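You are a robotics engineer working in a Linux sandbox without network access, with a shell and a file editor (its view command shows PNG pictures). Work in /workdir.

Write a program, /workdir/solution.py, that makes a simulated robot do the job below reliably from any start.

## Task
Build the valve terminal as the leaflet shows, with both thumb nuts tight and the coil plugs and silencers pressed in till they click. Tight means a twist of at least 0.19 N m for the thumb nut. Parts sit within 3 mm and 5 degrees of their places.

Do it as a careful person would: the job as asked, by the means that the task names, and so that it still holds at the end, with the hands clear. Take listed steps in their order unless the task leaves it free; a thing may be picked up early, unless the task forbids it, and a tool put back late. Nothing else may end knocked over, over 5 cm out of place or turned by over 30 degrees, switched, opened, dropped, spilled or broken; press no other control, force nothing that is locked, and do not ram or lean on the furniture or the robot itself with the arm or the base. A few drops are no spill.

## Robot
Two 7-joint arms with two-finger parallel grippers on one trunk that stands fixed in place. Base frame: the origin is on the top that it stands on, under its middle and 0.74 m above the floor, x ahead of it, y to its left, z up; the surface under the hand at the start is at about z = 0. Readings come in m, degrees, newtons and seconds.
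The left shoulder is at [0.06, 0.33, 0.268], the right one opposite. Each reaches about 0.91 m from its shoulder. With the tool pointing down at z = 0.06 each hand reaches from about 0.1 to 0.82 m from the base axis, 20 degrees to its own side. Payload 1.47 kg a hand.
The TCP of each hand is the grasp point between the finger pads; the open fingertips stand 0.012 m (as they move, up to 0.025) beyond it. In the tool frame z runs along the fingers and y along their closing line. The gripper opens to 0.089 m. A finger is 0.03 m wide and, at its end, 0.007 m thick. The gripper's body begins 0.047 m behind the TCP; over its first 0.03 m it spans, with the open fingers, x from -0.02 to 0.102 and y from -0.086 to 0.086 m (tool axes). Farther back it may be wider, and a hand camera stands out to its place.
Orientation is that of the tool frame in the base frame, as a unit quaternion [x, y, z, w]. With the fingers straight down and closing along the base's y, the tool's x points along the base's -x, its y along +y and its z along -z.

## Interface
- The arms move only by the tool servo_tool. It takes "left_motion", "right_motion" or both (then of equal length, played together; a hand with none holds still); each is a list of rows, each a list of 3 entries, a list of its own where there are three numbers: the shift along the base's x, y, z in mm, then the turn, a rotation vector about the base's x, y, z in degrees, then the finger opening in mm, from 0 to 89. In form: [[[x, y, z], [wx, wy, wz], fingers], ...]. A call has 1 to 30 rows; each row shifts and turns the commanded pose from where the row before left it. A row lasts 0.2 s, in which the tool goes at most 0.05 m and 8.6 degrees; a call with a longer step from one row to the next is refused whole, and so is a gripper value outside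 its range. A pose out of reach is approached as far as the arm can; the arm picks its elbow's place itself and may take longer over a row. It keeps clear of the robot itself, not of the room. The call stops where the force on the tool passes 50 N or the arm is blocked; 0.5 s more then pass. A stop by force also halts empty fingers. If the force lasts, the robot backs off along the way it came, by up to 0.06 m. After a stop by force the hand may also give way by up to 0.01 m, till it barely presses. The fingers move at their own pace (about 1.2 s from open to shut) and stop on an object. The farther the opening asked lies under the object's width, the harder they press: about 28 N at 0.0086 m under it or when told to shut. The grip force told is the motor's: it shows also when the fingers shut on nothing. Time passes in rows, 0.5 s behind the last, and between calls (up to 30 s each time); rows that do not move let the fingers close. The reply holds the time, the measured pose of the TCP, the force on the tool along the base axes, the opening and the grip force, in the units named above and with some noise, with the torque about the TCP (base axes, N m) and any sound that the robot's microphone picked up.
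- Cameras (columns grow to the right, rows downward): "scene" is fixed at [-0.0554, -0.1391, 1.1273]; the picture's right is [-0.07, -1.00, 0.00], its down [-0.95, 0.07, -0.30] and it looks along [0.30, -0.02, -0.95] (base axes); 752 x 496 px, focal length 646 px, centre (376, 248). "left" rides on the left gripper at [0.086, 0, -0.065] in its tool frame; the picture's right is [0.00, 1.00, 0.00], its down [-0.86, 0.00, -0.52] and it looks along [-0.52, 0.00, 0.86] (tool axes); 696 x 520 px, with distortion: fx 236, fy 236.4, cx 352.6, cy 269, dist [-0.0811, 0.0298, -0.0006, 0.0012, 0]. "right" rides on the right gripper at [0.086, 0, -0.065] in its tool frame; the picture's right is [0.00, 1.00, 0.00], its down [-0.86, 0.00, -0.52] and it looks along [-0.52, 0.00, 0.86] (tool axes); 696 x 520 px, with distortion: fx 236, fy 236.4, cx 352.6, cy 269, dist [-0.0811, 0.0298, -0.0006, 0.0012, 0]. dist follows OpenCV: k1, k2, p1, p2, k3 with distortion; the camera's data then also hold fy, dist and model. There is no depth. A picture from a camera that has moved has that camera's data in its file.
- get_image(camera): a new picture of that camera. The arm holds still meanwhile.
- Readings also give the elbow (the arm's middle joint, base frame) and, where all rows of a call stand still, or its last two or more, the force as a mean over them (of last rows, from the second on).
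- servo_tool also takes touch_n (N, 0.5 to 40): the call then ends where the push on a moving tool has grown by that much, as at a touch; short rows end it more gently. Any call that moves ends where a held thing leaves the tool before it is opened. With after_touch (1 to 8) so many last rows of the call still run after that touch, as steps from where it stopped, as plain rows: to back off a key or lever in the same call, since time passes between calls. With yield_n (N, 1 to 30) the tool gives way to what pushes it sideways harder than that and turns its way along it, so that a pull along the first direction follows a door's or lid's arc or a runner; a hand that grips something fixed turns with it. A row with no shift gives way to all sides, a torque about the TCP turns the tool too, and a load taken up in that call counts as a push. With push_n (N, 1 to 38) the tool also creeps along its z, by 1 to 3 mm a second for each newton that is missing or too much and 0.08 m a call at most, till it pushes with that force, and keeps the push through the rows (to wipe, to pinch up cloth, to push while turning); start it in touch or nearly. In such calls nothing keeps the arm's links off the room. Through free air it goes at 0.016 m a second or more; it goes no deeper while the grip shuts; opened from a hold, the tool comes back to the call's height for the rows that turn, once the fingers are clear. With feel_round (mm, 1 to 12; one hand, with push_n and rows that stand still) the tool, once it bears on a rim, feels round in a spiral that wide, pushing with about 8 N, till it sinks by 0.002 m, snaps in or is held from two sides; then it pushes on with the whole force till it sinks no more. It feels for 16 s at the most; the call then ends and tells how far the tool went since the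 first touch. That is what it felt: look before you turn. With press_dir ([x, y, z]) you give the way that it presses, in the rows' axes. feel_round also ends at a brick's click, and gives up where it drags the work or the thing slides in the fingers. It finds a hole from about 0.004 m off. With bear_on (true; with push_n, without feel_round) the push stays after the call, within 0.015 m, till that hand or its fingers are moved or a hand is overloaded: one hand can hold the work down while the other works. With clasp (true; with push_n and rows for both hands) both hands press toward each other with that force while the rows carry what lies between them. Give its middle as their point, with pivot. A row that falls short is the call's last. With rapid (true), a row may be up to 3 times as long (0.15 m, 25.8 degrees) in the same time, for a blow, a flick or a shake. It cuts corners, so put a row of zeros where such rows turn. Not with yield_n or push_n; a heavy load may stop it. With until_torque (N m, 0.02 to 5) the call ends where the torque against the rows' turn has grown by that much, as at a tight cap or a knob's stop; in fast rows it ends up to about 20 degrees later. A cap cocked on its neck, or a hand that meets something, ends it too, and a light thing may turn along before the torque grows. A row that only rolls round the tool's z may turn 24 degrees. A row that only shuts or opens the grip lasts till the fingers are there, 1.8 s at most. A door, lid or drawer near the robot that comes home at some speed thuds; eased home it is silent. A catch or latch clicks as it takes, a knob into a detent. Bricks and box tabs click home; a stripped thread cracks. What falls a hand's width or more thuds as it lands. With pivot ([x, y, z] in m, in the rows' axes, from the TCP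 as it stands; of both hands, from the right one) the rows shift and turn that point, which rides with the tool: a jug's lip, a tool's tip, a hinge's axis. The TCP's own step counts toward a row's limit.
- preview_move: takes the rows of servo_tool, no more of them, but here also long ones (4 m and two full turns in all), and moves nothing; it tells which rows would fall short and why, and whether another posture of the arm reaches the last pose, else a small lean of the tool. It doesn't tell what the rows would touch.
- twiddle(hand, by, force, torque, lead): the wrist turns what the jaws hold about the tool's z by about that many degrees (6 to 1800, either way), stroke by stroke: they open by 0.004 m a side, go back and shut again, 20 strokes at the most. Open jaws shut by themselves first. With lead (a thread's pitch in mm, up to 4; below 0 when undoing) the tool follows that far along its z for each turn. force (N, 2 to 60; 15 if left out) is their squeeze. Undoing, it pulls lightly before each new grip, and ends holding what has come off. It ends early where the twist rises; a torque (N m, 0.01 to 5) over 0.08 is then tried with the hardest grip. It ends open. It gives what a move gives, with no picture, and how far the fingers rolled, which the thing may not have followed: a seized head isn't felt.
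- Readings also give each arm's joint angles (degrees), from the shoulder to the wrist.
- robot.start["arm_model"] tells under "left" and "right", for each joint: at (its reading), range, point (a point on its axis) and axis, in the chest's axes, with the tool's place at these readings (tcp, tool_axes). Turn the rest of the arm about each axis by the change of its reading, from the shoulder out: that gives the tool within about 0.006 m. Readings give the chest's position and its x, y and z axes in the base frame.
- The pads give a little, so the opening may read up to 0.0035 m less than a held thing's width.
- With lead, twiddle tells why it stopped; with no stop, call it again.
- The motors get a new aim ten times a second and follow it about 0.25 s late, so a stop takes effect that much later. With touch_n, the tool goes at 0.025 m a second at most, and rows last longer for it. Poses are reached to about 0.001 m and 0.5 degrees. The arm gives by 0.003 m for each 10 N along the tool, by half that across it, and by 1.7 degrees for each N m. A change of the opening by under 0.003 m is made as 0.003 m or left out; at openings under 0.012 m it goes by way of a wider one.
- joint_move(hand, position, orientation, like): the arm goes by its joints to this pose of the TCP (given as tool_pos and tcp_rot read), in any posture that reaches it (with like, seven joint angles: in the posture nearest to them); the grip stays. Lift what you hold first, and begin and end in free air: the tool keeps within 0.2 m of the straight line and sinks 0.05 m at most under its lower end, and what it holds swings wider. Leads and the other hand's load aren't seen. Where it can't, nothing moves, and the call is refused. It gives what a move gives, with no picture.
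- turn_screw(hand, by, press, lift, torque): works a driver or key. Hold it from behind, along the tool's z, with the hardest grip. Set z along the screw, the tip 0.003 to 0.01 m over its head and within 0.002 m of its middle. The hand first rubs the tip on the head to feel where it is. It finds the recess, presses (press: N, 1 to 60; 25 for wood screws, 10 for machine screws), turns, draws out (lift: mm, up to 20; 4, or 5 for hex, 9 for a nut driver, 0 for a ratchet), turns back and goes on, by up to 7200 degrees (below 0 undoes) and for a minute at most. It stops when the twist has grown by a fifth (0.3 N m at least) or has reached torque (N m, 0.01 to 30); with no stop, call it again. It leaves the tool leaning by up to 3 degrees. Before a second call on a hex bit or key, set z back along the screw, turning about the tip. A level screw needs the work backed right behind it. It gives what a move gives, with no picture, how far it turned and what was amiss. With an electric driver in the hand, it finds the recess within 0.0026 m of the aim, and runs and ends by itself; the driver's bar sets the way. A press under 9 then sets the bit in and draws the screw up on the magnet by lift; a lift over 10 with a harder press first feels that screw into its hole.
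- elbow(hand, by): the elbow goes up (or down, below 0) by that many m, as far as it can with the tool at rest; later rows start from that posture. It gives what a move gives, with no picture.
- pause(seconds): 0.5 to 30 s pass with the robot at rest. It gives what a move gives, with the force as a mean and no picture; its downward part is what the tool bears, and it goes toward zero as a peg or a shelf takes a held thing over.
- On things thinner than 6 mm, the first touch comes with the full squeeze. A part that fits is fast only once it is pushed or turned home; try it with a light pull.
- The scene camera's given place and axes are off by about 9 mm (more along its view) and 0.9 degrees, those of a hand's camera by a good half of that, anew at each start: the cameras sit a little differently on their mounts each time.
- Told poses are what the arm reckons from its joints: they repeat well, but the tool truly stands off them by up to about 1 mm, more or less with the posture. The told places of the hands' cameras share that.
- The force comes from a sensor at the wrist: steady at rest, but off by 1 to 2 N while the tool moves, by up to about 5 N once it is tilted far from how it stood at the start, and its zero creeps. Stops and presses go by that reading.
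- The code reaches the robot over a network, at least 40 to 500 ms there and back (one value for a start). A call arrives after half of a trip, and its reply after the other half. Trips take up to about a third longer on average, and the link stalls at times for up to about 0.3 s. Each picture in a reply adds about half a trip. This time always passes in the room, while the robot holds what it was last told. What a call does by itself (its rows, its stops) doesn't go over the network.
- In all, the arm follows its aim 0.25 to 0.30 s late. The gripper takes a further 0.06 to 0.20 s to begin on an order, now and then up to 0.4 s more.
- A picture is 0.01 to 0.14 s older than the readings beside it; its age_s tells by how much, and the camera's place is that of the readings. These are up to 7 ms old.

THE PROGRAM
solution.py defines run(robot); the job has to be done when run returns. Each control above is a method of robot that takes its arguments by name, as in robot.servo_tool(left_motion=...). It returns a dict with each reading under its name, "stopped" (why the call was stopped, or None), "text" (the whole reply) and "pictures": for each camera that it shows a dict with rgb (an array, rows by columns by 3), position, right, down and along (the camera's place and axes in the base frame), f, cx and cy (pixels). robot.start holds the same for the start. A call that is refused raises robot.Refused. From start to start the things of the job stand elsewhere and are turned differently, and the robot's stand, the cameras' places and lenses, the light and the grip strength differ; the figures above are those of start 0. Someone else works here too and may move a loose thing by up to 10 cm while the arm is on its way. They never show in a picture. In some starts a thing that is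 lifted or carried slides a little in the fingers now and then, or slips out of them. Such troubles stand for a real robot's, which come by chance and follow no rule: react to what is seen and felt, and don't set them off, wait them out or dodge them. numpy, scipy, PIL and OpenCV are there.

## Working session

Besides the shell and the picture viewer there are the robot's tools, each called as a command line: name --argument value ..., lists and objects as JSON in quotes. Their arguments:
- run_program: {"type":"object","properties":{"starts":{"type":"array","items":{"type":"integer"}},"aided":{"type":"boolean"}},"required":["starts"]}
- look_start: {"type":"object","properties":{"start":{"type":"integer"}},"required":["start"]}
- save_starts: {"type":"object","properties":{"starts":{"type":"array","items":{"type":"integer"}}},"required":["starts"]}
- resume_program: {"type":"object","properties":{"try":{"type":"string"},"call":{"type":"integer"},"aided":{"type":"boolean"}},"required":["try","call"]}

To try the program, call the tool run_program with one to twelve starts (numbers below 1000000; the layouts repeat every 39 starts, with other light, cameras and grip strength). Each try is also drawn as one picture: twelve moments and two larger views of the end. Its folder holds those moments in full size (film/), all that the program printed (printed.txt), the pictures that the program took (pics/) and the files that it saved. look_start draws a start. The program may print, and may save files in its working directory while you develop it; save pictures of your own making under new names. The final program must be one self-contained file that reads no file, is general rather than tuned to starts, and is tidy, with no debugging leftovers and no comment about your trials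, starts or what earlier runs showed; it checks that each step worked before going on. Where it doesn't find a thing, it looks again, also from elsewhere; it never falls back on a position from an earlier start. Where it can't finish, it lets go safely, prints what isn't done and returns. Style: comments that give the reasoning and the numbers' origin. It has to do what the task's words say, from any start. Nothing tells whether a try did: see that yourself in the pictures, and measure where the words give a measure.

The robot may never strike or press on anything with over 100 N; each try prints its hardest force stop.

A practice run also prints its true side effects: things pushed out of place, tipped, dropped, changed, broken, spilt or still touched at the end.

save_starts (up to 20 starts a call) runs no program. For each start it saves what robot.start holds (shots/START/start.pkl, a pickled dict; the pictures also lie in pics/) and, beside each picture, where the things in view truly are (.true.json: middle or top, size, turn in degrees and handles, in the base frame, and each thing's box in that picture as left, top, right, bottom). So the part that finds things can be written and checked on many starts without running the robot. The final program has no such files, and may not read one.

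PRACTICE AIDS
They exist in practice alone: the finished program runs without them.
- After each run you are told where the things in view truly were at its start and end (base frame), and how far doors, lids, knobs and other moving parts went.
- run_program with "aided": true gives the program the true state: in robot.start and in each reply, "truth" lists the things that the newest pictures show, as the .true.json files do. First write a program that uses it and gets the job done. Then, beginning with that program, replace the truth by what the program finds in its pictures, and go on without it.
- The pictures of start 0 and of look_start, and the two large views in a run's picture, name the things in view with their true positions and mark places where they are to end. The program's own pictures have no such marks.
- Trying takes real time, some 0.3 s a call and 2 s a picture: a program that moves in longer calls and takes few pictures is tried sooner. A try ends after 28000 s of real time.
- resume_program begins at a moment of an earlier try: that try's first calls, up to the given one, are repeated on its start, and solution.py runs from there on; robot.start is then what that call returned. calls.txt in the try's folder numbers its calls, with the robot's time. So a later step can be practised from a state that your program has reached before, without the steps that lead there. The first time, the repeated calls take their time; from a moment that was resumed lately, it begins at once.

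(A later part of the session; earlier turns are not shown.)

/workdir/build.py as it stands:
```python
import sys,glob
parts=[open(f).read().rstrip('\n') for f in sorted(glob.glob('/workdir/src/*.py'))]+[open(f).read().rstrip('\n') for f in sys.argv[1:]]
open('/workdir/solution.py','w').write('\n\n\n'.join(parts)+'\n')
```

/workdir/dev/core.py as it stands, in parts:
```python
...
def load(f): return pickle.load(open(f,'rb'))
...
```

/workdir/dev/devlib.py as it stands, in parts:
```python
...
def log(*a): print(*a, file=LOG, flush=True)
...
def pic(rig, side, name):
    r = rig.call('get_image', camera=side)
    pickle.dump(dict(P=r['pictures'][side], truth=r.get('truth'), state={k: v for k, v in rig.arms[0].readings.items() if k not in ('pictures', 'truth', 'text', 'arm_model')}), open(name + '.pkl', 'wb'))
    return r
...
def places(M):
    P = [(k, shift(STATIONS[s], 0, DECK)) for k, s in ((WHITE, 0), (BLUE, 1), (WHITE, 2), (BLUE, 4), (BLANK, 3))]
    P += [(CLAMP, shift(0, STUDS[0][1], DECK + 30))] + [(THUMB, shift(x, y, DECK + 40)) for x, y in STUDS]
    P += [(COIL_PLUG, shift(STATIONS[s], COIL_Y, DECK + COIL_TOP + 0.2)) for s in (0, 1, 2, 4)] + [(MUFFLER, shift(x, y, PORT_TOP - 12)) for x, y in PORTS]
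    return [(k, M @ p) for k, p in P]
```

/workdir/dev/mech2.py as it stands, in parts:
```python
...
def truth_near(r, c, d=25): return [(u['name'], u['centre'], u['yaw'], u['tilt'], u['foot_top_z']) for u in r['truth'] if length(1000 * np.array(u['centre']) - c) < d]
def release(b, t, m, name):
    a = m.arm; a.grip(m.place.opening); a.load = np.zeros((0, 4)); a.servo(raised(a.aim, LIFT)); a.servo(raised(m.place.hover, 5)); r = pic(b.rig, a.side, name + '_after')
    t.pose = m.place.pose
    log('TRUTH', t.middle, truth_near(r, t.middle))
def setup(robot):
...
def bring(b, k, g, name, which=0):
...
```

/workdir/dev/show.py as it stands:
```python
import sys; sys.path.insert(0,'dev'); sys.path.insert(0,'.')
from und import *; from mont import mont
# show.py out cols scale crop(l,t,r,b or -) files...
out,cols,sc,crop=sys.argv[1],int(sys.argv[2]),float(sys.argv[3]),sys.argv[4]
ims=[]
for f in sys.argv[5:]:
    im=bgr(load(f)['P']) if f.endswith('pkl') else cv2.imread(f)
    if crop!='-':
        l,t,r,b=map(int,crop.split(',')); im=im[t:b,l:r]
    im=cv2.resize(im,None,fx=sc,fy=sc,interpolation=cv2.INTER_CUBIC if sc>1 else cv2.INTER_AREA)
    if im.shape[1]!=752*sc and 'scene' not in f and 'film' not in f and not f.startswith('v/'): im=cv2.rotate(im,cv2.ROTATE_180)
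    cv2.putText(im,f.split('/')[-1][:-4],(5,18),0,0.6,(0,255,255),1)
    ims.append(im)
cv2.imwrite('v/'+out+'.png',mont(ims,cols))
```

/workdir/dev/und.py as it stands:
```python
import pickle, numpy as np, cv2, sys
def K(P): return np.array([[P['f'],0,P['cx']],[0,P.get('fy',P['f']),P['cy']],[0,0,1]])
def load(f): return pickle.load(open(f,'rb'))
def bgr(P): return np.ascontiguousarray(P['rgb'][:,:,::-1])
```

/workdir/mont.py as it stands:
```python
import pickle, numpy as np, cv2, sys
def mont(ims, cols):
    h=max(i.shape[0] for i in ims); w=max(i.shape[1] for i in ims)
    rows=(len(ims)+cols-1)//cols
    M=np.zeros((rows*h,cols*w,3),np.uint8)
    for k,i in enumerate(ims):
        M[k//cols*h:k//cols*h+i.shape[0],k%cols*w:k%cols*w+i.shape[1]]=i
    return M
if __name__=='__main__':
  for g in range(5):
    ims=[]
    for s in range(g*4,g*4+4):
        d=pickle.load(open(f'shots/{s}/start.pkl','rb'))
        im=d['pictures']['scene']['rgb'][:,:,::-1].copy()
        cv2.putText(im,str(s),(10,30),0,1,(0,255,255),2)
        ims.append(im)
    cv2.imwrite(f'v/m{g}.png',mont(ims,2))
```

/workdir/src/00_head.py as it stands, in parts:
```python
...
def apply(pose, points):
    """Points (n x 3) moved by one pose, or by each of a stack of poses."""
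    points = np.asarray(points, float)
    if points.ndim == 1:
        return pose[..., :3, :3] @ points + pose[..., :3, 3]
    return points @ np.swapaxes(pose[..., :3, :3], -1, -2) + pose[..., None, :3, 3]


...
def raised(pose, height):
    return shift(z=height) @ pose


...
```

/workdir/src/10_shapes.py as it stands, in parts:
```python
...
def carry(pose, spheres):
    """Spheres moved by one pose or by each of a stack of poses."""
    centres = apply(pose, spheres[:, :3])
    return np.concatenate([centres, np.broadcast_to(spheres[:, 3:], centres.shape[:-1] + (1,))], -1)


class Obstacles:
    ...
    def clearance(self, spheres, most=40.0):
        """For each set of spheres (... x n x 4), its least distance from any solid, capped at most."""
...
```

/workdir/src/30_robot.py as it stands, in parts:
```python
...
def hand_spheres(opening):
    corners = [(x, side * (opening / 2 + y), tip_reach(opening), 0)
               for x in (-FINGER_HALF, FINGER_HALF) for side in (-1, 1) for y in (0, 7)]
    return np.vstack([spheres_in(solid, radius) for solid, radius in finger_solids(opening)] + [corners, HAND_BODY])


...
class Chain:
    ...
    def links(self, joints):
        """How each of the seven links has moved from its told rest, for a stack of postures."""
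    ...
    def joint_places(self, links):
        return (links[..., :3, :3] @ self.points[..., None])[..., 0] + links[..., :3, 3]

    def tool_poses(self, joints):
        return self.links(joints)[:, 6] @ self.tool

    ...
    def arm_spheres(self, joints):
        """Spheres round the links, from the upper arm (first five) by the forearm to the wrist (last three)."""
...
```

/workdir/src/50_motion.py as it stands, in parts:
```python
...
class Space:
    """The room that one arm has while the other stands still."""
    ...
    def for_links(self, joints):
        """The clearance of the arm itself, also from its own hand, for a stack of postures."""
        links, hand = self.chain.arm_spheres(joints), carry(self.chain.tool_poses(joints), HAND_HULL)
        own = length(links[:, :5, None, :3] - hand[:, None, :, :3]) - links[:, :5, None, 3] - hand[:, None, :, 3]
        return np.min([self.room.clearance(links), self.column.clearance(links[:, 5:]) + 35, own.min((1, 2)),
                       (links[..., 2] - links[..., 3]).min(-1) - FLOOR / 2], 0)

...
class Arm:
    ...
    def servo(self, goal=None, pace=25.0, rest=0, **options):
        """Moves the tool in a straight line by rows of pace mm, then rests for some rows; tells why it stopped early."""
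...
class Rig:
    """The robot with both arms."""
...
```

```bash
cd /workdir; grep -vE "joint|get_i|^twiddle" runs/018_start1/log.txt | cut -c1-520
```

```text
PART thumb nut left True
  #1 275s servo l  [287.9  35.7 126.9] F [ 0.1 -0.5  0.2] T [ 0.07  0.01 -0.01] w 44.4 q [ 50 -10   2 146   1  44 -38]    
['stopped', 'text', 'taken', 'truth', 'pictures']
  #6 281s servo l  [ 238.9 -291.3   52.5] F [ 0.1 -0.1  0.1] T [ 0.02  0.   -0.01] w 44.4 q [ 44  57  47  77 -43  64  73]    
  #7 283s servo l {'touch_n': 8} [ 238.3 -291.7   27.2] F [ 0.  -0.2  0. ] T [0.03 0.   0.  ] w 44.4 q [ 44  59  45  77 -44  62  73]    
  #9 285s servo l  [ 238.4 -291.6   27.2] F [0.  0.  0.1] T [ 0.01 -0.02  0.  ] w 24.0 q [ 44  59  45  77 -44  62  73]    
  #11 286s servo l  [ 238.  -291.9   52.5] F [-0.1 -0.3 -0.8] T [ 0.05 -0.01 -0.01] w 24.0 q [ 44  57  46  77 -42  64  72]    
  #12 288s servo l  [ 278.4 -291.9  103. ] F [ 0.3 -0.4 -0.5] T [0.05 0.05 0.  ] w 24.0 q [ 42  56  49  70 -41  71  67]    
  #13 289s servo l  [ 278.4 -291.9  102.6] F [ 0.  -0.3 -0.6] T [ 0.03  0.   -0.01] w 24.0 q [ 42  56  49  71 -41  71  67]    
  #19 296s servo l  [288.  191.5 117.9] F [ 0.3 -0.2 -0.4] T [0.02 0.05 0.  ] w 24.0 q [ 31 -32   0 166   0  46 -58]    
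  #21 298s servo l {'touch_n': 4} [287.9 191.3 110.1] F [0.  0.2 0.6] T [0.03 0.04 0.  ] w 24.0 q [ 32 -31   0 166   0  44 -58] stopped in row 6 (left hand): the force on the tool changed by as much as was asked; the commanded pose now lies on the row's line, as far along as the tool got ["stopped in row 6 (left hand): the force on the tool changed by as much as was asked; the commanded pose now lies on the row's line, as far along as the tool got"] {'stopped in row 6 (left hand)': "the force on the tool changed by
  #22 299s servo l  [288.  191.2 110.1] F [0.1 0.1 0.1] T [0.03 0.05 0.  ] w 24.0 q [ 32 -31   0 166   0  44 -58]    
OFF final [ 0.22 -1.07 11.8 ] [0.1 0.1 0.1] [0.03 0.05 0.  ]
[('thumb nut', [0.288, 0.189, 0.092], 15.0, 0, [0.083, 0.1])]
  #24 350s twidd l {'by': 720, 'force': 15, 'torque': 0.25, 'lead': 1.0} [287.4 193.  107.3] F [ 0.  -0.4 -0.1] T [ 0.06 -0.01 -0.01] w 36.3 q [ 40 -31 -10 167  -8  44 -53]  ['fingers rolled: 720.0', 'strokes: 6'] {'fingers rolled': 720.0, 'strokes': 6} 
[('thumb nut', [0.288, 0.192, 0.083], 14.0, 0, [0.074, 0.091])]
  #26 402s twidd l {'by': 720, 'force': 15, 'torque': 0.25, 'lead': 1.0} [287.6 191.6 105.6] F [ 0.1 -0.4  0. ] T [0.06 0.01 0.  ] w 37.5 q [ 39 -31  -8 167  -7  44 -53]  ['fingers rolled: 720.0', 'strokes: 6'] {'fingers rolled': 720.0, 'strokes': 6} 
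[('thumb nut', [0.288, 0.192, 0.081], 14.0, 0, [0.072, 0.089])]
  #28 454s twidd l {'by': 720, 'force': 15, 'torque': 0.25, 'lead': 1.0} [287.6 192.2 103. ] F [ 0.1 -0.3 -0.1] T [0.05 0.02 0.  ] w 37.5 q [ 40 -30  -8 167  -9  43 -53]  ['fingers rolled: 720.0', 'strokes: 6'] {'fingers rolled': 720.0, 'strokes': 6} 
[('thumb nut', [0.288, 0.192, 0.079], 14.0, 0, [0.07, 0.087])]
  #30 492s twidd l {'by': 720, 'force': 15, 'torque': 0.25, 'lead': 1.0} [287.4 192.4 101.9] F [-0.2 -0.4  0. ] T [ 0.07 -0.03  0.01] w 37.5 q [ 40 -30  -9 167 -10  43 -64] the twist at the wrist rose to the torque asked for ['fingers rolled: 424.0', 'strokes: 5', 'stopped: the twist at the wrist rose to the torque asked for'] {'fingers rolled': 424.0, 'strokes': 5} 
[('thumb nut', [0.288, 0.192, 0.078], -56.0, 0, [0.069, 0.086])]
  #32 493s servo l  [287.4 192.4 101.9] F [ 0.  -0.4  0. ] T [0.07 0.   0.01] w 30.3 q [ 40 -30  -9 167 -10  43 -64]    
  #33 494s servo l  [287.  192.5 126.6] F [-0.1 -0.3 -0.4] T [ 0.07 -0.01  0.  ] w 30.3 q [ 40 -34  -9 165  -9  49 -64]    
  #34 495s servo l  [287.7 192.4 128.6] F [ 0.1 -0.4 -0.1] T [0.07 0.01 0.01] w 30.3 q [ 38 -34  -8 165  -6  49 -54]    
TRUTH [287.78 192.27  78.7 ] [('thumb nut', [0.288, 0.192, 0.078], -56.0, 0, [0.069, 0.086])]
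PART thumb nut right True
  #40 505s servo r  [ 130.1 -725.8  304.1] F [ 0.   0.2 -0.2] T [-0.05  0.   -0.01] w 44.4 q [-77 -15  -2 120   0  75   0]    
  #47 517s servo r  [111.5 130.4  53.3] F [0.1 0.6 0. ] T [-0.08  0.02  0.  ] w 44.4 q [ 81  15   3 130  -1  35 105]    
  #48 519s servo r {'touch_n': 8} [111.  129.3  27.5] F [0.2 0.6 0.1] T [-0.11  0.03  0.  ] w 44.4 q [ 81  19   3 130  -2  31 106]    
  #50 521s servo r  [111.  129.3  27.6] F [0.2 0.4 0.5] T [-0.1   0.03  0.01] w 24.0 q [ 81  19   3 130  -2  31 106]    
  #52 522s servo r  [110.6 129.3  52.4] F [-0.1  0.2 -0.6] T [-0.03 -0.01 -0.01] w 24.0 q [ 80  15   3 130  -1  35 106]    
  #53 523s servo r  [111.  130.4 103.4] F [ 0.3  0.6 -0.6] T [-0.09  0.05  0.  ] w 24.0 q [ 80   9   4 128  -1  43 105]    
  #54 524s servo r  [110.9 130.1 102.8] F [ 0.2  0.3 -0.6] T [-0.05  0.04  0.  ] w 24.0 q [ 80   9   4 128  -1  42 105]    
  #59 530s servo r  [288.6 -51.3 117.9] F [ 0.2  0.3 -0.6] T [-0.04  0.03 -0.01] w 24.0 q [ 50 -11   0 148   0  42 -40]    
  #61 532s servo r {'touch_n': 4} [288.7 -51.3 109.7] F [ 0.1 -0.1  0.2] T [-0.08  0.04 -0.01] w 24.0 q [ 50 -10   0 149   0  41 -40] stopped in row 6 (right hand): the force on the tool changed by as much as was asked; the commanded pose now lies on the row's line, as far along as the tool got ["stopped in row 6 (right hand): the force on the tool changed by as much as was asked; the commanded pose now lies on the row's line, as far along as the tool got"] {'stopped in row 6 (right hand)': "the force on the tool c
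  #62 533s servo r  [288.7 -51.3 109.7] F [ 0.  -0.3 -0.1] T [-0.08  0.04 -0.01] w 24.0 q [ 50 -10   0 149   0  41 -40]    
OFF final [ 0.28  0.03 11.4 ] [ 0.  -0.3 -0.1] [-0.08  0.04 -0.01]
[('thumb nut', [0.288, -0.051, 0.091], -165.0, 1, [0.082, 0.099])]
  #64 575s twidd r {'by': 720, 'force': 15, 'torque': 0.25, 'lead': 1.0} [288.2 -51.8 107.3] F [0.1 0.9 0.1] T [-0.15  0.   -0.01] w 36.3 q [ 20 -11  30 149   8  41 134]  ['fingers rolled: 720.0', 'strokes: 5'] {'fingers rolled': 720.0, 'strokes': 5} 
[('thumb nut', [0.288, -0.052, 0.083], -165.0, 0, [0.074, 0.091])]
  #66 636s twidd r {'by': 720, 'force': 15, 'torque': 0.25, 'lead': 1.0} [288.5 -51.5 106.9] F [-0.1  0.1 -0.2] T [-0.04 -0.03  0.  ] w 37.5 q [  9 -12  42 149  12  41  54] it turns too hard, or the strokes slip, at about 0.20 N m ['fingers rolled: 602.0', 'strokes: 6', 'stopped: it turns too hard, or the strokes slip, at about 0.20 N m'] {'fingers rolled': 602.0, 'strokes': 6} 
[('thumb nut', [0.288, -0.052, 0.081], -117.0, 0, [0.073, 0.09])]
  #68 664s twidd r {'by': 720, 'force': 15, 'torque': 0.25, 'lead': 1.0} [288.6 -51.4 106.2] F [ 0.2  0.4 -0.1] T [-0.07  0.03 -0.01] w 37.5 q [ 12 -11  39 149  10  41  46] the twist at the wrist rose to the torque asked for ['fingers rolled: 132.0', 'strokes: 4', 'stopped: the twist at the wrist rose to the torque asked for'] {'fingers rolled': 132.0, 'strokes': 4} 
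[('thumb nut', [0.288, -0.052, 0.081], 73.0, 0, [0.072, 0.089])]
  #70 676s twidd r {'by': 720, 'force': 15, 'torque': 0.25, 'lead': 1.0} [289.1 -51.5 106. ] F [0.2 0.2 0. ] T [-0.05  0.03 -0.01] w 37.5 q [ 12 -12  39 149  11  41  51] the twist at the wrist rose to the torque asked for ['fingers rolled: 1.0', 'strokes: 2', 'stopped: the twist at the wrist rose to the torque asked for'] {'fingers rolled': 1.0, 'strokes': 2} 
[('thumb nut', [0.288, -0.052, 0.081], 67.0, 0, [0.072, 0.089])]
  #72 678s servo r  [289.1 -51.5 105.9] F [ 0.2  0.3 -0.1] T [-0.05  0.03 -0.01] w 30.3 q [ 12 -12  39 149  11  41  51]    
  #73 678s servo r  [288.8 -51.9 130.6] F [ 0.  -0.1 -0.5] T [ 0.01 -0.01 -0.02] w 30.3 q [ 13 -16  38 147  13  46  50]    
  #74 682s servo r  [289.  -51.4 128.2] F [ 0.2  0.5 -0.2] T [-0.08  0.02 -0.01] w 30.3 q [ 27 -13  24 148   7  45 -45]    
TRUTH [288.42 -51.33  78.7 ] [('thumb nut', [0.288, -0.052, 0.081], 67.0, 0, [0.072, 0.089])]
```

```bash
cd /workdir; python - <<'EOF'
import pickle,glob
for f in ['p6_0_near','p6_0_on','p6_0_tw0','p6_0_tw2','p6_0_tw3','p7_0_near','p7_0_tw0','p7_0_tw1','p7_0_tw2','p7_0_after']:
    d=pickle.load(open(f'runs/018_start1/{f}.pkl','rb'))
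    print(f,[(t['name'][:5],t['centre'][1],t['tilt'],t['foot_top_z']) for t in d['truth'] if t['foot_top_z'][0]>0.02])
EOF
python dev/show.py out 3 1.6 150,60,550,400 runs/018_start1/p6_0_{held,near,on,tw3}.pkl runs/018_start1/p7_0_{near,after}.pkl
```

```text
p6_0_near [('solen', 0.142, 0, [0.03, 0.089]), ('solen', 0.106, 0, [0.03, 0.089]), ('solen', 0.07, 0, [0.03, 0.089]), ('solen', -0.002, 0, [0.03, 0.089]), ('blank', 0.034, 0, [0.03, 0.06]), ('clamp', 0.071, 0, [0.06, 0.07]), ('thumb', 0.19, 0, [0.091, 0.108])]
p6_0_on [('solen', 0.142, 0, [0.03, 0.089]), ('solen', 0.106, 0, [0.03, 0.089]), ('solen', 0.07, 0, [0.03, 0.089]), ('solen', -0.002, 0, [0.03, 0.089]), ('blank', 0.034, 0, [0.03, 0.06]), ('clamp', 0.071, 0, [0.06, 0.07]), ('thumb', 0.189, 0, [0.083, 0.1])]
p6_0_tw0 [('solen', 0.142, 0, [0.03, 0.089]), ('solen', 0.106, 0, [0.03, 0.089]), ('solen', 0.07, 0, [0.03, 0.089]), ('solen', -0.002, 0, [0.03, 0.089]), ('blank', 0.034, 0, [0.03, 0.06]), ('clamp', 0.071, 0, [0.06, 0.07]), ('thumb', 0.192, 0, [0.074, 0.091])]
p6_0_tw2 [('solen', 0.142, 0, [0.03, 0.089]), ('solen', 0.106, 0, [0.03, 0.089]), ('solen', 0.07, 0, [0.03, 0.089]), ('solen', -0.002, 0, [0.03, 0.089]), ('blank', 0.034, 0, [0.03, 0.06]), ('clamp', 0.071, 0, [0.06, 0.07]), ('thumb', 0.192, 0, [0.07, 0.087])]
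p6_0_tw3 [('solen', 0.142, 0, [0.03, 0.089]), ('solen', 0.106, 0, [0.03, 0.089]), ('solen', 0.07, 0, [0.03, 0.089]), ('solen', -0.002, 0, [0.03, 0.089]), ('blank', 0.034, 0, [0.03, 0.06]), ('clamp', 0.071, 1, [0.059, 0.073]), ('thumb', 0.192, 0, [0.069, 0.086])]
p7_0_near [('solen', 0.142, 0, [0.03, 0.089]), ('solen', 0.106, 0, [0.03, 0.089]), ('solen', 0.07, 0, [0.03, 0.089]), ('solen', -0.002, 0, [0.03, 0.089]), ('blank', 0.034, 0, [0.03, 0.06]), ('clamp', 0.071, 1, [0.059, 0.073]), ('thumb', 0.192, 0, [0.069, 0.086]), ('thumb', -0.051, 1, [0.09, 0.107])]
p7_0_tw0 [('solen', 0.142, 0, [0.03, 0.089]), ('solen', 0.106, 0, [0.03, 0.089]), ('solen', 0.07, 0, [0.03, 0.089]), ('solen', -0.002, 0, [0.03, 0.089]), ('blank', 0.034, 0, [0.03, 0.06]), ('clamp', 0.071, 1, [0.059, 0.073]), ('thumb', 0.192, 0, [0.069, 0.086]), ('thumb', -0.052, 0, [0.074, 0.091])]
p7_0_tw1 [('solen', 0.142, 1, [0.03, 0.089]), ('solen', 0.106, 0, [0.03, 0.089]), ('solen', 0.07, 0, [0.03, 0.089]), ('solen', -0.002, 0, [0.03, 0.089]), ('blank', 0.034, 0, [0.03, 0.06]), ('clamp', 0.071, 1, [0.059, 0.073]), ('thumb', 0.192, 0, [0.069, 0.086]), ('thumb', -0.052, 0, [0.073, 0.09])]
p7_0_tw2 [('solen', 0.142, 1, [0.03, 0.089]), ('solen', 0.106, 0, [0.03, 0.089]), ('solen', 0.07, 0, [0.03, 0.089]), ('solen', -0.002, 0, [0.03, 0.089]), ('blank', 0.034, 0, [0.03, 0.06]), ('clamp', 0.071, 1, [0.059, 0.072]), ('thumb', 0.192, 0, [0.069, 0.086]), ('thumb', -0.052, 0, [0.072, 0.089])]
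p7_0_after [('solen', 0.142, 1, [0.03, 0.089]), ('solen', 0.106, 0, [0.03, 0.089]), ('solen', 0.07, 0, [0.03, 0.089]), ('solen', -0.002, 0, [0.03, 0.089]), ('blank', 0.034, 0, [0.03, 0.06]), ('clamp', 0.071, 1, [0.059, 0.072]), ('thumb', 0.192, 0, [0.069, 0.086]), ('thumb', -0.052, 0, [0.072, 0.089])]
```

View /workdir/v/out.png

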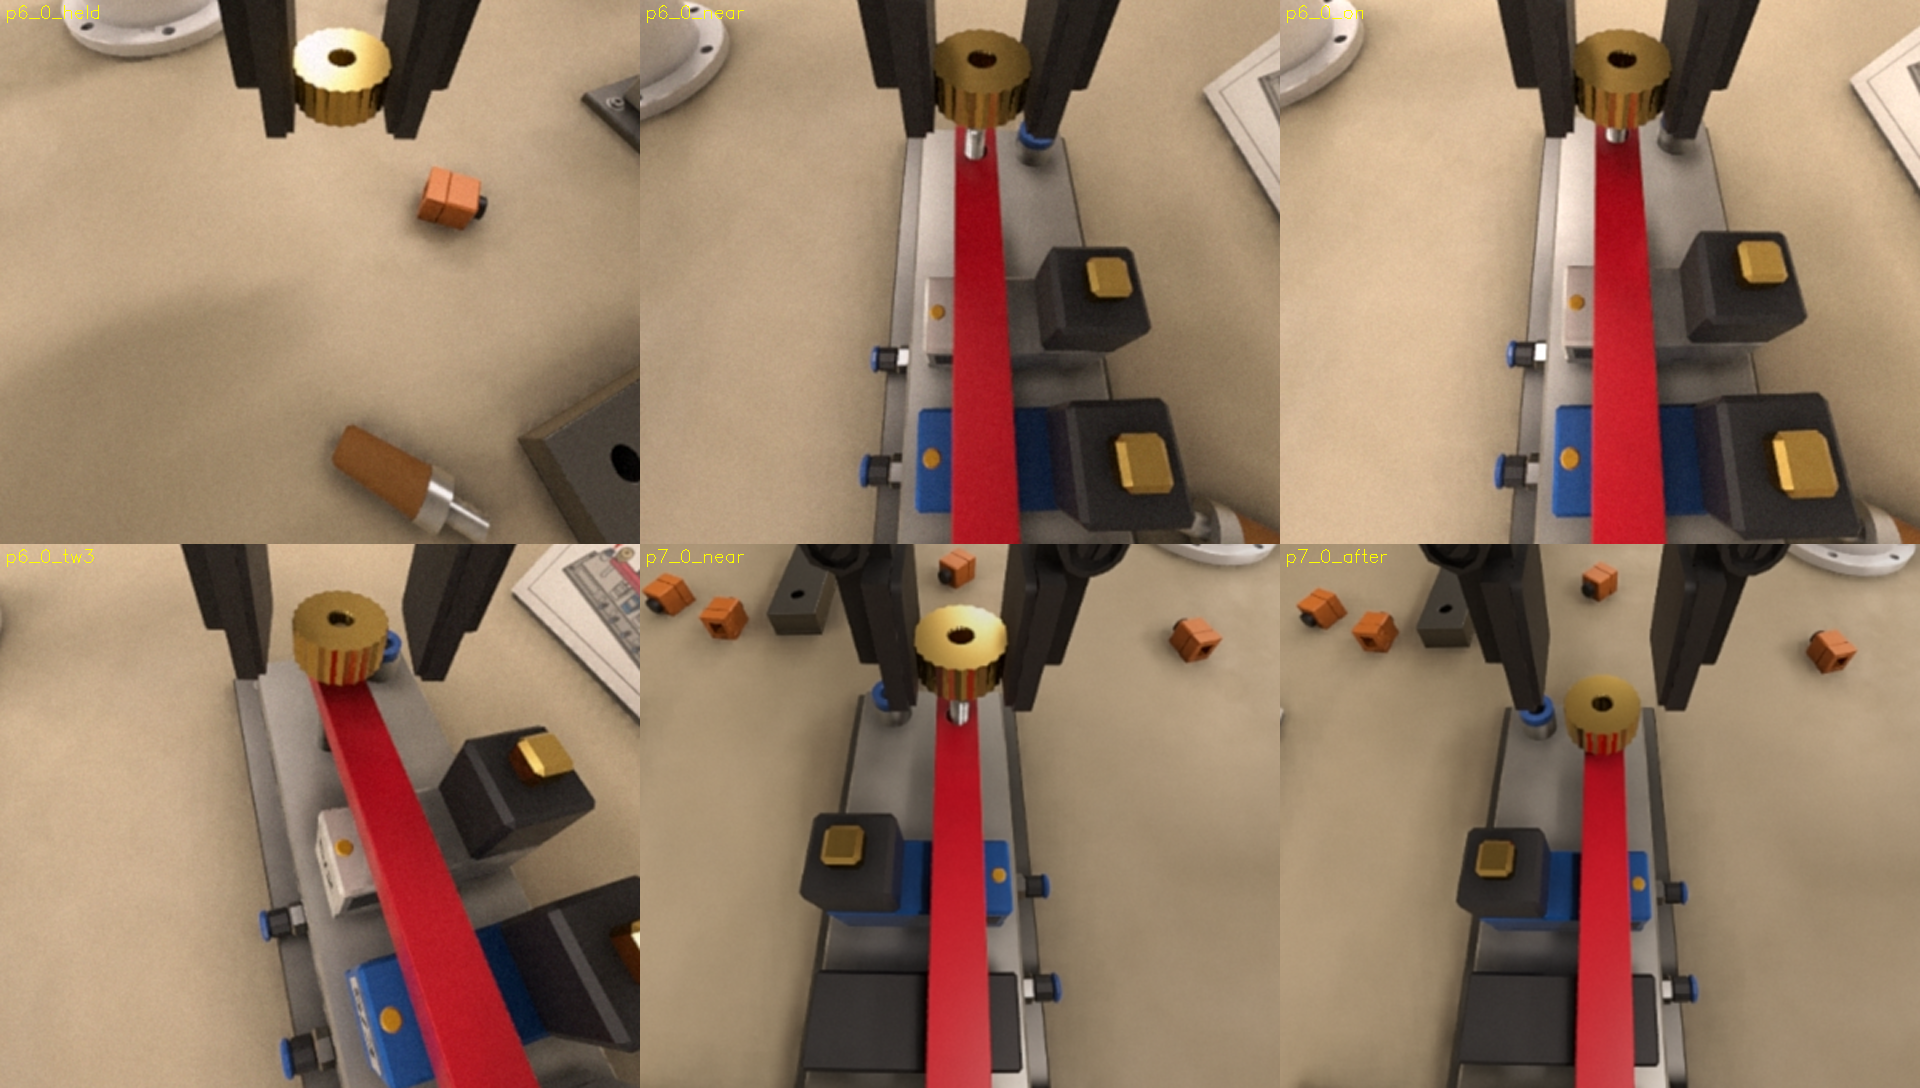

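```bash
cd /workdir; cat > dev/mech3.py <<'EOF'
def fitted(b, upto):
    for k, g in places(M)[:upto]:
        t = [t for t in b.things if t.kind is k and not t.fitted][0]; t.pose = g; t.fitted = True
def run(robot):
    rig, b = setup(robot); fitted(b, 6)
    for n, which in ((8, 2), (9, 0), (12, 1)):
        k, g = places(M)[n]
        t, m, T, name = bring(b, k, g, f'p{n}', which); a = m.arm; c = apply(g, k.shape.middle)
        a.servo(raised(T, 18), rest=1); r = pic(rig, a.side, name + '_near'); log(truth_near(r, c + 18 * Z), (a.tool - T)[:3, 3])
        a.servo(raised(T, -4), pace=2, touch_n=3); a.servo(rest=2)
        log('OFF final', (a.tool - T)[:3, 3], a.force, a.torque); r = pic(rig, a.side, name + '_on'); log(truth_near(r, c))
        a.servo(rest=3, push_n=8, feel_round=3, press_dir=[0, 0, -1]); log('felt', (a.tool - T)[:3, 3]); r = pic(rig, a.side, name + '_felt'); log(truth_near(r, c))
        for f in (12, 18, 24, 32):
            a.servo(rest=8, push_n=f, press_dir=[0, 0, -1]); log('pushed', f, (a.tool - T)[:3, 3], a.force, a.torque); r = pic(rig, a.side, name + f'_push{f}'); log(truth_near(r, c))
        release(b, t, m, name); t.fitted = True
EOF
python build.py dev/devlib.py dev/mech2.py dev/mech3.py
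```

```text
(no output)
```

resume_program --try "017_start1" --call 219 --aided true

```text
start 1: the program crashed; ended at 448 s after 121 calls; force stops 0; side effects: none; picture: runs/019_start1/film.png
truly, at the start (base frame, m): solenoid valve middle [0.395, 0.2, 0.03], turned -103.0 degrees; solenoid valve middle [0.178, 0.279, 0.03], turned 70.0 degrees; solenoid valve middle [0.256, 0.416, 0.03], turned 37.0 degrees; solenoid valve middle [0.273, 0.329, 0.03], turned -62.0 degrees; blanking block middle [0.308, 0.513, 0.015], turned 49.0 degrees; clamp bar middle [0.207, -0.031, 0.005], turned 81.0 degrees; thumb nut middle [0.238, -0.292, 0.009], turned 82.0 degrees; thumb nut middle [0.111, 0.13, 0.009], turned 84.0 degrees; silencer middle [0.377, 0.078, 0.008], turned 55.0 degrees; silencer middle [0.374, -0.308, 0.008], turned -142.0 degrees; coil plug middle [0.444, -0.185, 0.009], turned -97.0 degrees; coil plug middle [0.497, -0.207, 0.009], turned 65.0 degrees; coil plug middle [0.289, -0.236, 0.009], turned 48.0 degrees; coil plug middle [0.131, -0.168, 0.009], turned -73.0 degrees; leaflet middle [0.561, 0.102, 0.133], turned -84.0 degrees; silencer holder middle [0.395, -0.22, 0.009], turned -90.0 degrees
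truly, at the end (base frame, m): solenoid valve middle [0.3, 0.142, 0.06], turned -89.0 degrees; solenoid valve middle [0.3, 0.106, 0.06], turned -90.0 degrees; solenoid valve middle [0.3, 0.07, 0.06], turned -90.0 degrees; solenoid valve middle [0.3, -0.002, 0.06], turned -90.0 degrees; blanking block middle [0.3, 0.034, 0.045], turned -90.0 degrees; clamp bar middle [0.289, 0.07, 0.065], turned 90.0 degrees; thumb nut middle [0.238, -0.292, 0.009], turned 82.0 degrees; thumb nut middle [0.111, 0.13, 0.009], turned 84.0 degrees; silencer middle [0.377, 0.078, 0.008], turned 55.0 degrees; silencer middle [0.368, -0.232, 0.008], turned -163.0 degrees; coil plug middle [0.497, -0.207, 0.009], turned 65.0 degrees; coil plug middle [0.131, -0.168, 0.009], turned -73.0 degrees; silencer holder middle [0.395, -0.22, 0.009], turned -90.0 degrees; sensor carton middle [0.245, -0.9, 0.009], turned -6.0 degrees; leaflet middle [0.561, 0.102, 0.133], turned -84.0 degrees
truly, parts that move: brown mailer left inner wall turns from 90 (shut) to 0 (open) degrees: -0 at the start, -0 to -0 on the way, -0 at the end
Traceback (most recent call last):
  File "solution.py", line 1116, in run
    t, m, T, name = bring(b, k, g, f'p{n}', which); a = m.arm; c = apply(g, k.shape.middle)
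                    ~~~~~^^^^^^^^^^^^^^^^^^^^^^^^^
  File "solution.py", line 1084, in bring
    ok = pickup(b, t, m, nm)
  File "solution.py", line 1060, in pickup
    park(b, rig.other(a)); a.grip(m.pick.opening); a.travel(m.pick.joints, b.space(a)); r = pic(rig, a.side, name + '_hover')
                                                   ~~~~~~~~^^^^^^^^^^^^^^^^^^^^^^^^^^^
  File "solution.py", line 718, in travel
    for via in space.route(start, joints, spheres, barred):
               ~~~~~~~~~~~^^^^^^^^^^^^^^^^^^^^^^^^^^^^^^^^
  File "solution.py", line 642, in route
    raise Setback("no free way for the arm")
<run_path>.Setback: no free way for the arm
```

```bash
cd /workdir; grep -E "^[^ ]|push_n" runs/019_start1/log.txt | sed 's/ q \[[^]]*\]//; s/the commanded pose[^]]*//' | cut -c1-330
```

```text
PART coil plug left True
['stopped', 'text', 'taken', 'truth', 'pictures']
[('coil plug', [0.316, 0.142, 0.115], -90.0, 0, [0.101, 0.128])] [-0.06  0.6  17.96]
OFF final [0.14 0.3  6.06] [0.2 0.5 1. ] [0.06 0.01 0.  ]
[('coil plug', [0.316, 0.141, 0.103], -90.0, 0, [0.09, 0.117])]
  #24 315s servo l {'push_n': 8, 'feel_round': 3, 'press_dir': [0, 0, -1]} [315.2 123.6 113.6] F [ 1.7 -0.9  7. ] T [ 0.15 -0.03  0.  ] w 18.0  ['the left tool went since the first touch: [-0.0013, 0.0005, -0.0024]'] {'the left tool went since the first touch': [-0.0013, 0.0005, -0.0024]} 
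felt [-0.66  0.6   2.16]
[('coil plug', [0.316, 0.142, 0.099], -91.0, 0, [0.086, 0.113])]
  #26 317s servo l {'push_n': 12, 'press_dir': [0, 0, -1]} [315.2 123.4 113.5] F [ 1.8 -0.5  9.7] T [ 0.24 -0.03 -0.02] w 18.0    
pushed 12 [-0.66  0.4   2.06] [ 1.8 -0.5  9.7] [ 0.24 -0.03 -0.02]
[('coil plug', [0.315, 0.142, 0.099], -91.0, 1, [0.086, 0.113])]
  #28 319s servo l {'push_n': 18, 'press_dir': [0, 0, -1]} [315.2 123.  109.7] F [ 0.1  1.2 18.4] T [0.39 0.09 0.02] w 18.0  ['heard: snap'] {'heard': 'snap'} 
pushed 18 [-0.66 -0.   -1.74] [ 0.1  1.2 18.4] [0.39 0.09 0.02]
[('coil plug', [0.316, 0.141, 0.095], -91.0, 1, [0.082, 0.109])]
  #30 322s servo l {'push_n': 24, 'press_dir': [0, 0, -1]} [315.4 122.5 109.4] F [-1.4  1.9 26.1] T [0.53 0.1  0.03] w 18.0    
pushed 24 [-0.46 -0.5  -2.04] [-1.4  1.9 26.1] [0.53 0.1  0.03]
[('coil plug', [0.316, 0.141, 0.095], -91.0, 1, [0.082, 0.109])]
  #32 324s servo l {'push_n': 32, 'press_dir': [0, 0, -1]} [315.7 120.8 105.4] F [-2.1  1.3 29.4] T [ 0.46  0.05 -0.05] w 18.0    
pushed 32 [-0.16 -2.2  -6.04] [-2.1  1.3 29.4] [ 0.46  0.05 -0.05]
[('coil plug', [0.316, 0.14, 0.095], -91.0, 2, [0.082, 0.109])]
TRUTH [315.81 142.54  95.9 ] [('coil plug', [0.316, 0.142, 0.096], -91.0, 0, [0.082, 0.109])]
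PART coil plug right True
[('coil plug', [0.315, 0.106, 0.113], 180.0, 0, [0.099, 0.126])] [ 0.14  0.11 17.66]
OFF final [0.44 0.31 7.46] [0.2 0.  1.4] [-0.03 -0.05 -0.02]
[('coil plug', [0.316, 0.106, 0.103], -180.0, 0, [0.089, 0.116])]
  #65 378s servo r {'push_n': 8, 'feel_round': 3, 'press_dir': [0, 0, -1]} [296.7 108.  115.3] F [-0.8 -1.9  8.3] T [-0.09 -0.12 -0.1 ] w 18.0  ['the right tool went since the first touch: [0.0, 0.0011, -0.0024]'] {'the right tool went since the first touch': [0.0, 0.0011, -0.0024]} 
felt [0.34 1.51 3.86]
[('coil plug', [0.316, 0.108, 0.099], 180.0, 1, [0.086, 0.113])]
  #67 381s servo r {'push_n': 12, 'press_dir': [0, 0, -1]} [296.9 108.5 115.3] F [-1.8 -3.2 12.9] T [-0.18 -0.2  -0.12] w 18.0    
pushed 12 [0.54 2.01 3.86] [-1.8 -3.2 12.9] [-0.18 -0.2  -0.12]
[('coil plug', [0.316, 0.108, 0.099], 179.0, 1, [0.086, 0.113])]
  #69 383s servo r {'push_n': 18, 'press_dir': [0, 0, -1]} [297.2 108.2 111.5] F [-1.5 -4.4 16.5] T [-0.22 -0.2  -0.13] w 18.0  ['heard: snap'] {'heard': 'snap'} 
pushed 18 [0.84 1.71 0.06] [-1.5 -4.4 16.5] [-0.22 -0.2  -0.13]
[('coil plug', [0.316, 0.107, 0.096], 179.0, 1, [0.082, 0.109])]
  #71 385s servo r {'push_n': 24, 'press_dir': [0, 0, -1]} [297.3 109.  111.2] F [-3.1 -6.8 23.6] T [-0.34 -0.35 -0.17] w 18.0    
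pushed 24 [ 0.94  2.51 -0.24] [-3.1 -6.8 23.6] [-0.34 -0.35 -0.17]
[('coil plug', [0.316, 0.108, 0.096], 178.0, 1, [0.082, 0.109])]
  #73 388s servo r {'push_n': 32, 'press_dir': [0, 0, -1]} [297.6 110.1 110.9] F [-4.6 -9.5 33.1] T [-0.48 -0.38 -0.2 ] w 18.3    
pushed 32 [ 1.24  3.61 -0.54] [-4.6 -9.5 33.1] [-0.48 -0.38 -0.2 ]
[('coil plug', [0.316, 0.109, 0.096], 178.0, 2, [0.082, 0.11])]
TRUTH [315.91 106.54  95.9 ] [('coil plug', [0.316, 0.106, 0.096], 178.0, 1, [0.082, 0.109])]
PART silencer left False
LOST [array([ 362.  , -218.  ,    8.79]), array([ 362.  , -218.  ,    8.79])] [('thumb nut', [0.238, -0.292, 0.009], 82.0, 0, [0.0, 0.017]), ('silencer', [0.362, -0.218, 0.008], -162.0, 93, [-0.005, 0.022]), ('silencer holder', [0.395, -0.22, 0.009], -90.0, 0, [0.0, 0.018])]
PART silencer left False
LOST [array([ 368.  , -232.  ,    8.79]), array([ 368.  , -232.  ,    8.79])] [('thumb nut', [0.238, -0.292, 0.009], 82.0, 0, [0.0, 0.017]), ('silencer', [0.368, -0.232, 0.008], -163.0, 93, [-0.005, 0.021]), ('coil plug', [0.497, -0.207, 0.009], 65.0, 90, [0.0, 0.018]), ('silencer holder', [0.395, -0.22, 0.009], -90.0, 0, [0.0, 
PART silencer left False
```

```bash
cd /workdir; sed -n '/PART silencer/,$p' runs/019_start1/log.txt | sed 's/ T \[[^]]*\]//; s/the commanded pose.*//' | cut -c1-200 | grep -v get_i; python dev/show.py out 3 1.4 150,60,550,400 runs/019_start1/p12_0_{hover,shut,held}.pkl runs/019_start1/p9_0_{low,near,push18}.pkl
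```

```text
PART silencer left False
  #79 396s joint r  [ 476.3 -126.   249.6] F [0.  0.1 0. ] w 24.0 q [ 32  -4   4 120 -26  64 -53]    dq 1.4
  #80 397s joint r  [ 459.8 -329.7  353.5] F [-0.2  0.3 -0.3] w 24.0 q [  0 -15   0 112   0  83 -35]    dq 0.5
  #81 399s joint r  [ 367.8 -588.9  328.4] F [-0.2  0.3  0. ] w 24.0 q [-40 -15   0 116   0  79 -17]    dq 0.3
  #82 400s joint r  [ 129.  -725.7  303.9] F [-0.2  0.4  0. ] w 24.0 q [-78 -15  -2 120   0  75   1]    dq 2.5
  #83 402s servo l  [130.2 726.2 303.7] F [ 0.2 -0.3  0.1] w 34.5 q [-77 -15  -2 120  -1  75   1]    
  #84 404s joint l  [398.2 668.3 355.5] F [-0.1 -0.2 -0.1] w 34.5 q [-43   5  -3  89   2  91 -34]    dq 0.7
  #85 406s joint l  [583.3 420.5 373.5] F [ 0.5  0.  -0.3] w 34.5 q [-10  25  -2  58   4 108 -69]    dq 0.7
  #86 408s joint l  [596.2  55.1 331.5] F [ 0.1 -0.3  0.1] w 34.5 q [ 28  37  -1  46   1 102 -73]    dq 1.0
  #87 410s joint l  [ 344.7 -270.2  281.7] F [ 0.4 -0.6 -0.4] w 34.5 q [ 65  49   3  36  -5  96 -76]    dq 4.0
  #88 411s joint l  [ 366.5 -312.7  102.5] F [-0.5  0.  -0.6] w 34.5 q [ 64  66   3  36  -6  80 -75]    dq 3.3
  #90 413s servo l  [ 365.6 -314.4   52.6] F [ 0.2 -0.2 -0.1] w 34.5 q [ 64  67   4  41  -6  72 -74]    
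  #91 415s servo l {'touch_n': 8} [ 365.7 -314.5   28.5] F [ 0.  -0.2 -0.2] w 34.5 q [ 64  69   4  42  -6  70 -74]    
  #93 416s servo l  [ 365.7 -314.5   28.5] F [-0.2 -0.3 -0.2] w 0.0 q [ 64  69   4  42  -6  70 -74]    
  #95 417s servo l  [ 365.8 -314.3   53.4] F [ 0.2  0.2 -0.4] w 0.0 q [ 64  67   4  41  -7  72 -74]    
  #96 419s servo l  [ 366.3 -314.2  103.5] F [-0.1 -0.3 -0.3] w 0.0 q [ 64  66   4  35  -6  80 -75]    
  #97 420s servo l  [ 366.3 -314.1  103.3] F [ 0.  -0.4 -0.2] w 0.0 q [ 64  66   4  35  -7  80 -75]    
  #99 422s servo l  [ 366.4 -314.1  103.2] F [ 0.1 -0.4 -0.3] w 88.5 q [ 64  66   4  35  -7  80 -75]    
  #100 424s servo l  [ 365.5 -313.   143.3] F [ 0.1 -0.2  0. ] w 88.5 q [ 67  69  -7  23   4  88 -78]    
LOST [array([ 362.  , -218.  ,    8.79]), array([ 362.  , -218.  ,    8.79])] [('thumb nut', [0.238, -0.292, 0.009], 82.0, 0, [0.0, 0.017]), ('silencer', [0.362, -0.218, 0.008], -162.0, 93, [-0.005, 0
PART silencer left False
  #103 428s servo l  [ 365.4 -312.7  142.9] F [ 0.1 -0.3  0. ] w 35.1 q [ 67  69  -7  23   4  88 -78]    
  #104 430s joint l  [ 381.6 -281.7  127. ] F [ 0.  -0.2 -0.4] w 35.1 q [ 64  52  -2  56  -1  72 -87]    dq 0.9
  #105 431s joint l  [ 352.6 -220.5  103.6] F [ 0.1  0.  -0.2] w 35.1 q [ 63  36   0  87  -4  56 -97]    dq 0.3
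  #107 433s servo l  [ 352.3 -221.7   52.8] F [ 0.1 -0.2 -0.1] w 35.1 q [ 62  41   1  88  -4  50 -96]    
  #108 434s servo l {'touch_n': 8} [ 353.3 -223.2   37.6] F [-0.1  0.2  1.5] w 35.1 q [ 62  42   1  88  -5  48 -96] stopped in row 6 (left hand): the force on the tool changed by as much as was asked;
  #110 437s servo l  [ 353.8 -223.5   40.4] F [ 0.1 -0.2  1.2] w 0.0 q [ 62  42   1  88  -5  49 -96] stopped in row 1 (left hand): the held thing left the tool; 
  #112 438s servo l  [ 352.2 -220.6   52.4] F [ 0.1 -0.2 -0.1] w 0.0 q [ 62  41   1  89  -5  50 -96]    
  #113 440s servo l  [ 352.5 -221.3  101.7] F [ 0.1 -0.2 -0.1] w 0.0 q [ 62  36   2  87  -5  56 -96]    
  #114 441s servo l  [ 352.5 -221.3  101.9] F [ 0.2 -0.2 -0.2] w 0.0 q [ 62  36   2  87  -5  56 -96]    
  #116 443s servo l  [ 352.5 -221.3  101.8] F [ 0.  -0.2 -0.1] w 88.8 q [ 62  36   2  87  -5  56 -96]    
  #117 444s servo l  [ 352.9 -221.1  141.5] F [ 0.1 -0.4  0. ] w 88.8 q [ 61  34   2  84  -5  61 -96]    
LOST [array([ 368.  , -232.  ,    8.79]), array([ 368.  , -232.  ,    8.79])] [('thumb nut', [0.238, -0.292, 0.009], 82.0, 0, [0.0, 0.017]), ('silencer', [0.368, -0.232, 0.008], -163.0, 93, [-0.005, 0
PART silencer left False
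  #120 448s servo l  [ 352.8 -221.2  141.4] F [ 0.2 -0.3 -0.1] w 34.8 q [ 61  34   2  84  -5  61 -96]    
   REFUSED joint_move it found no way there; nothing moved [ 61.  37.  19.  80. -47.  73. -69.]
```

View /workdir/v/out.png

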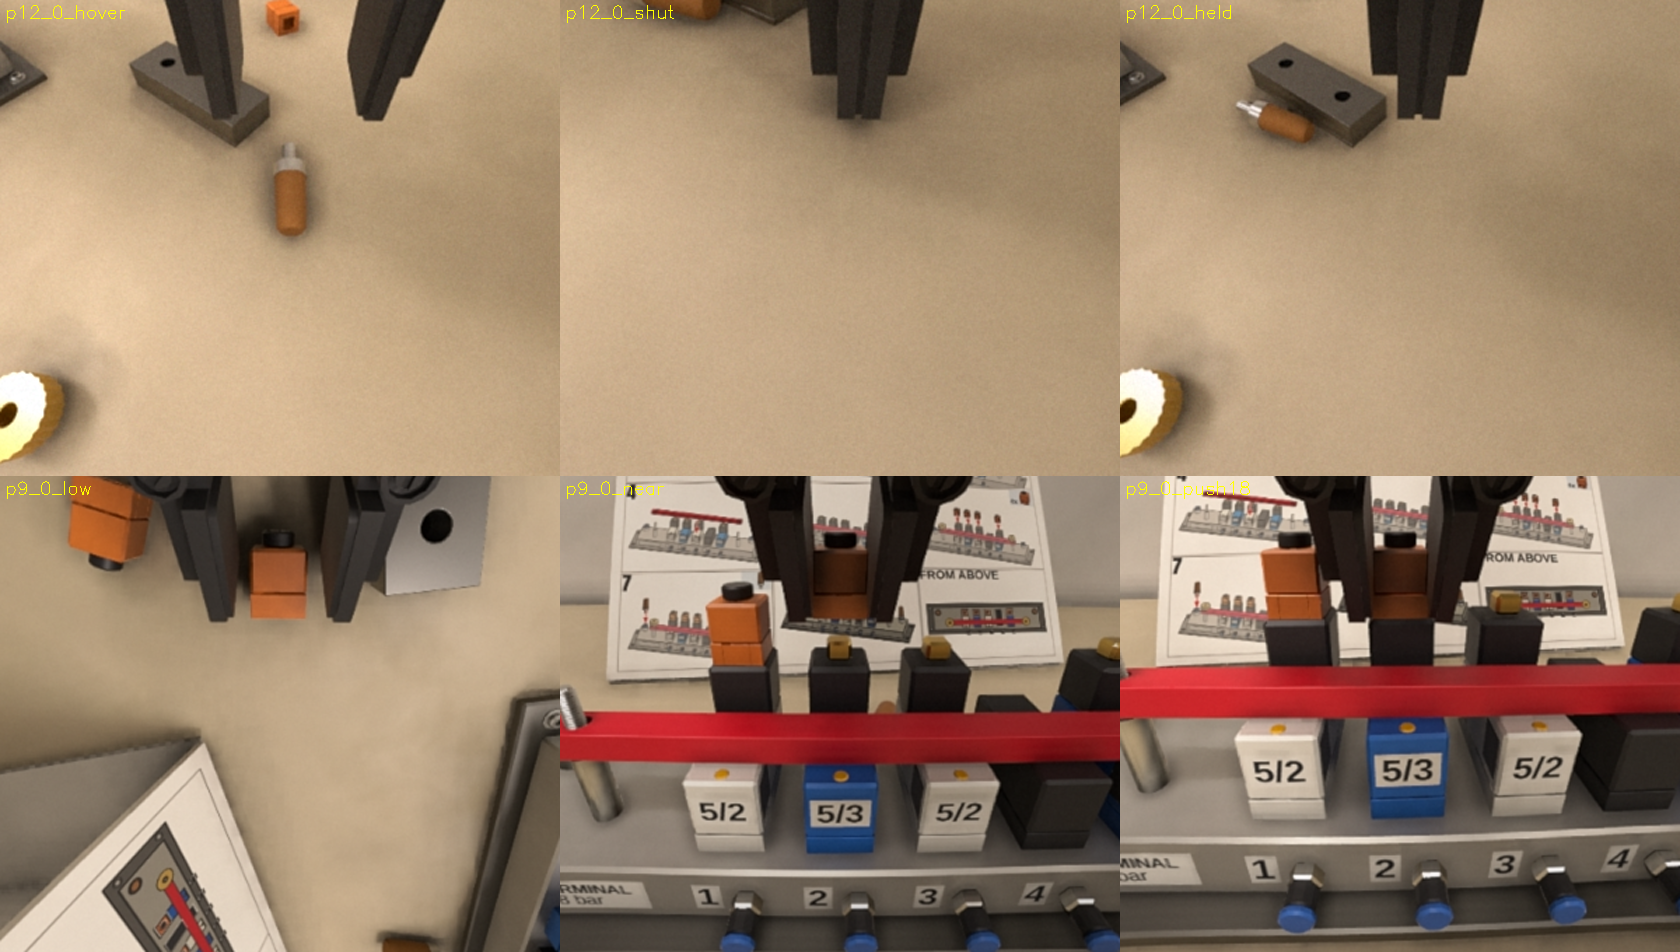

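```bash
cd /workdir; python - <<'EOF'
import sys; sys.path.insert(0,'dev')
from core import *
for f in ['p12_0_hover','p12_0_low','p12_0_shut','p12_0_held']:
    d=load(f'runs/019_start1/{f}.pkl'); print(f,[(t['centre'],t['yaw']) for t in d['truth'] if t['name']=='silencer'])
class R: start=load('shots/1/start.pkl')
rig=Rig(R); a=rig.arms[0]
for q in ([61,34,2,84,-5,61,-96],[61,37,19,80,-47,73,-69]):
    q=np.array([q],float); print(a.chain.tool_poses(q)[0],a.chain.joint_places(a.chain.links(q))[0])
    sp=Space(a,rig.arms[1],rig.arms[1].parking,[]); print(sp.for_links(q),sp.body.clearance(carry(a.chain.tool_poses(q),hand_spheres(35.)),200),sp.body.clearance(a.chain.arm_spheres(q)[:,3:],200))
EOF
python dev/show.py out 3 0.9 - runs/019_start1/p12_0_low.pkl runs/019_start1/p12_1_low.pkl runs/019_start1/film/11*
```

```text
p12_0_hover [([0.377, 0.078, 0.008], 55.0), ([0.374, -0.308, 0.008], -142.0)]
p12_0_low [([0.377, 0.078, 0.008], 55.0), ([0.362, -0.218, 0.008], -162.0)]
p12_0_shut [([0.377, 0.078, 0.008], 55.0), ([0.362, -0.218, 0.008], -162.0)]
p12_0_held [([0.377, 0.078, 0.008], 55.0), ([0.362, -0.218, 0.008], -162.0)]
[[  -0.94   -0.32    0.06  359.76]
 [  -0.32    0.95    0.01 -220.56]
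 [  -0.06   -0.01   -1.    144.28]
 [   0.      0.      0.      1.  ]] [[  60.1   330.2   268.  ]
 [  60.1   330.2   268.  ]
 [ 139.58  186.82  510.9 ]
 [ 159.09  147.94  481.58]
 [ 313.12 -153.83  389.35]
 [ 313.12 -153.83  389.35]
 [ 350.82 -221.93  293.81]]
[40.] [86] [115]
[[  -0.8    -0.28    0.53  344.  ]
 [  -0.24    0.96    0.14 -242.42]
 [  -0.55   -0.01   -0.84  175.49]
 [   0.      0.      0.      1.  ]] [[  60.1   330.2   268.  ]
 [  60.1   330.2   268.  ]
 [ 145.63  175.9   501.99]
 [ 149.94  132.99  472.12]
 [ 215.92 -203.47  396.32]
 [ 215.92 -203.47  396.32]
 [ 265.07 -264.11  300.95]]
[6.87] [11] [6]
```

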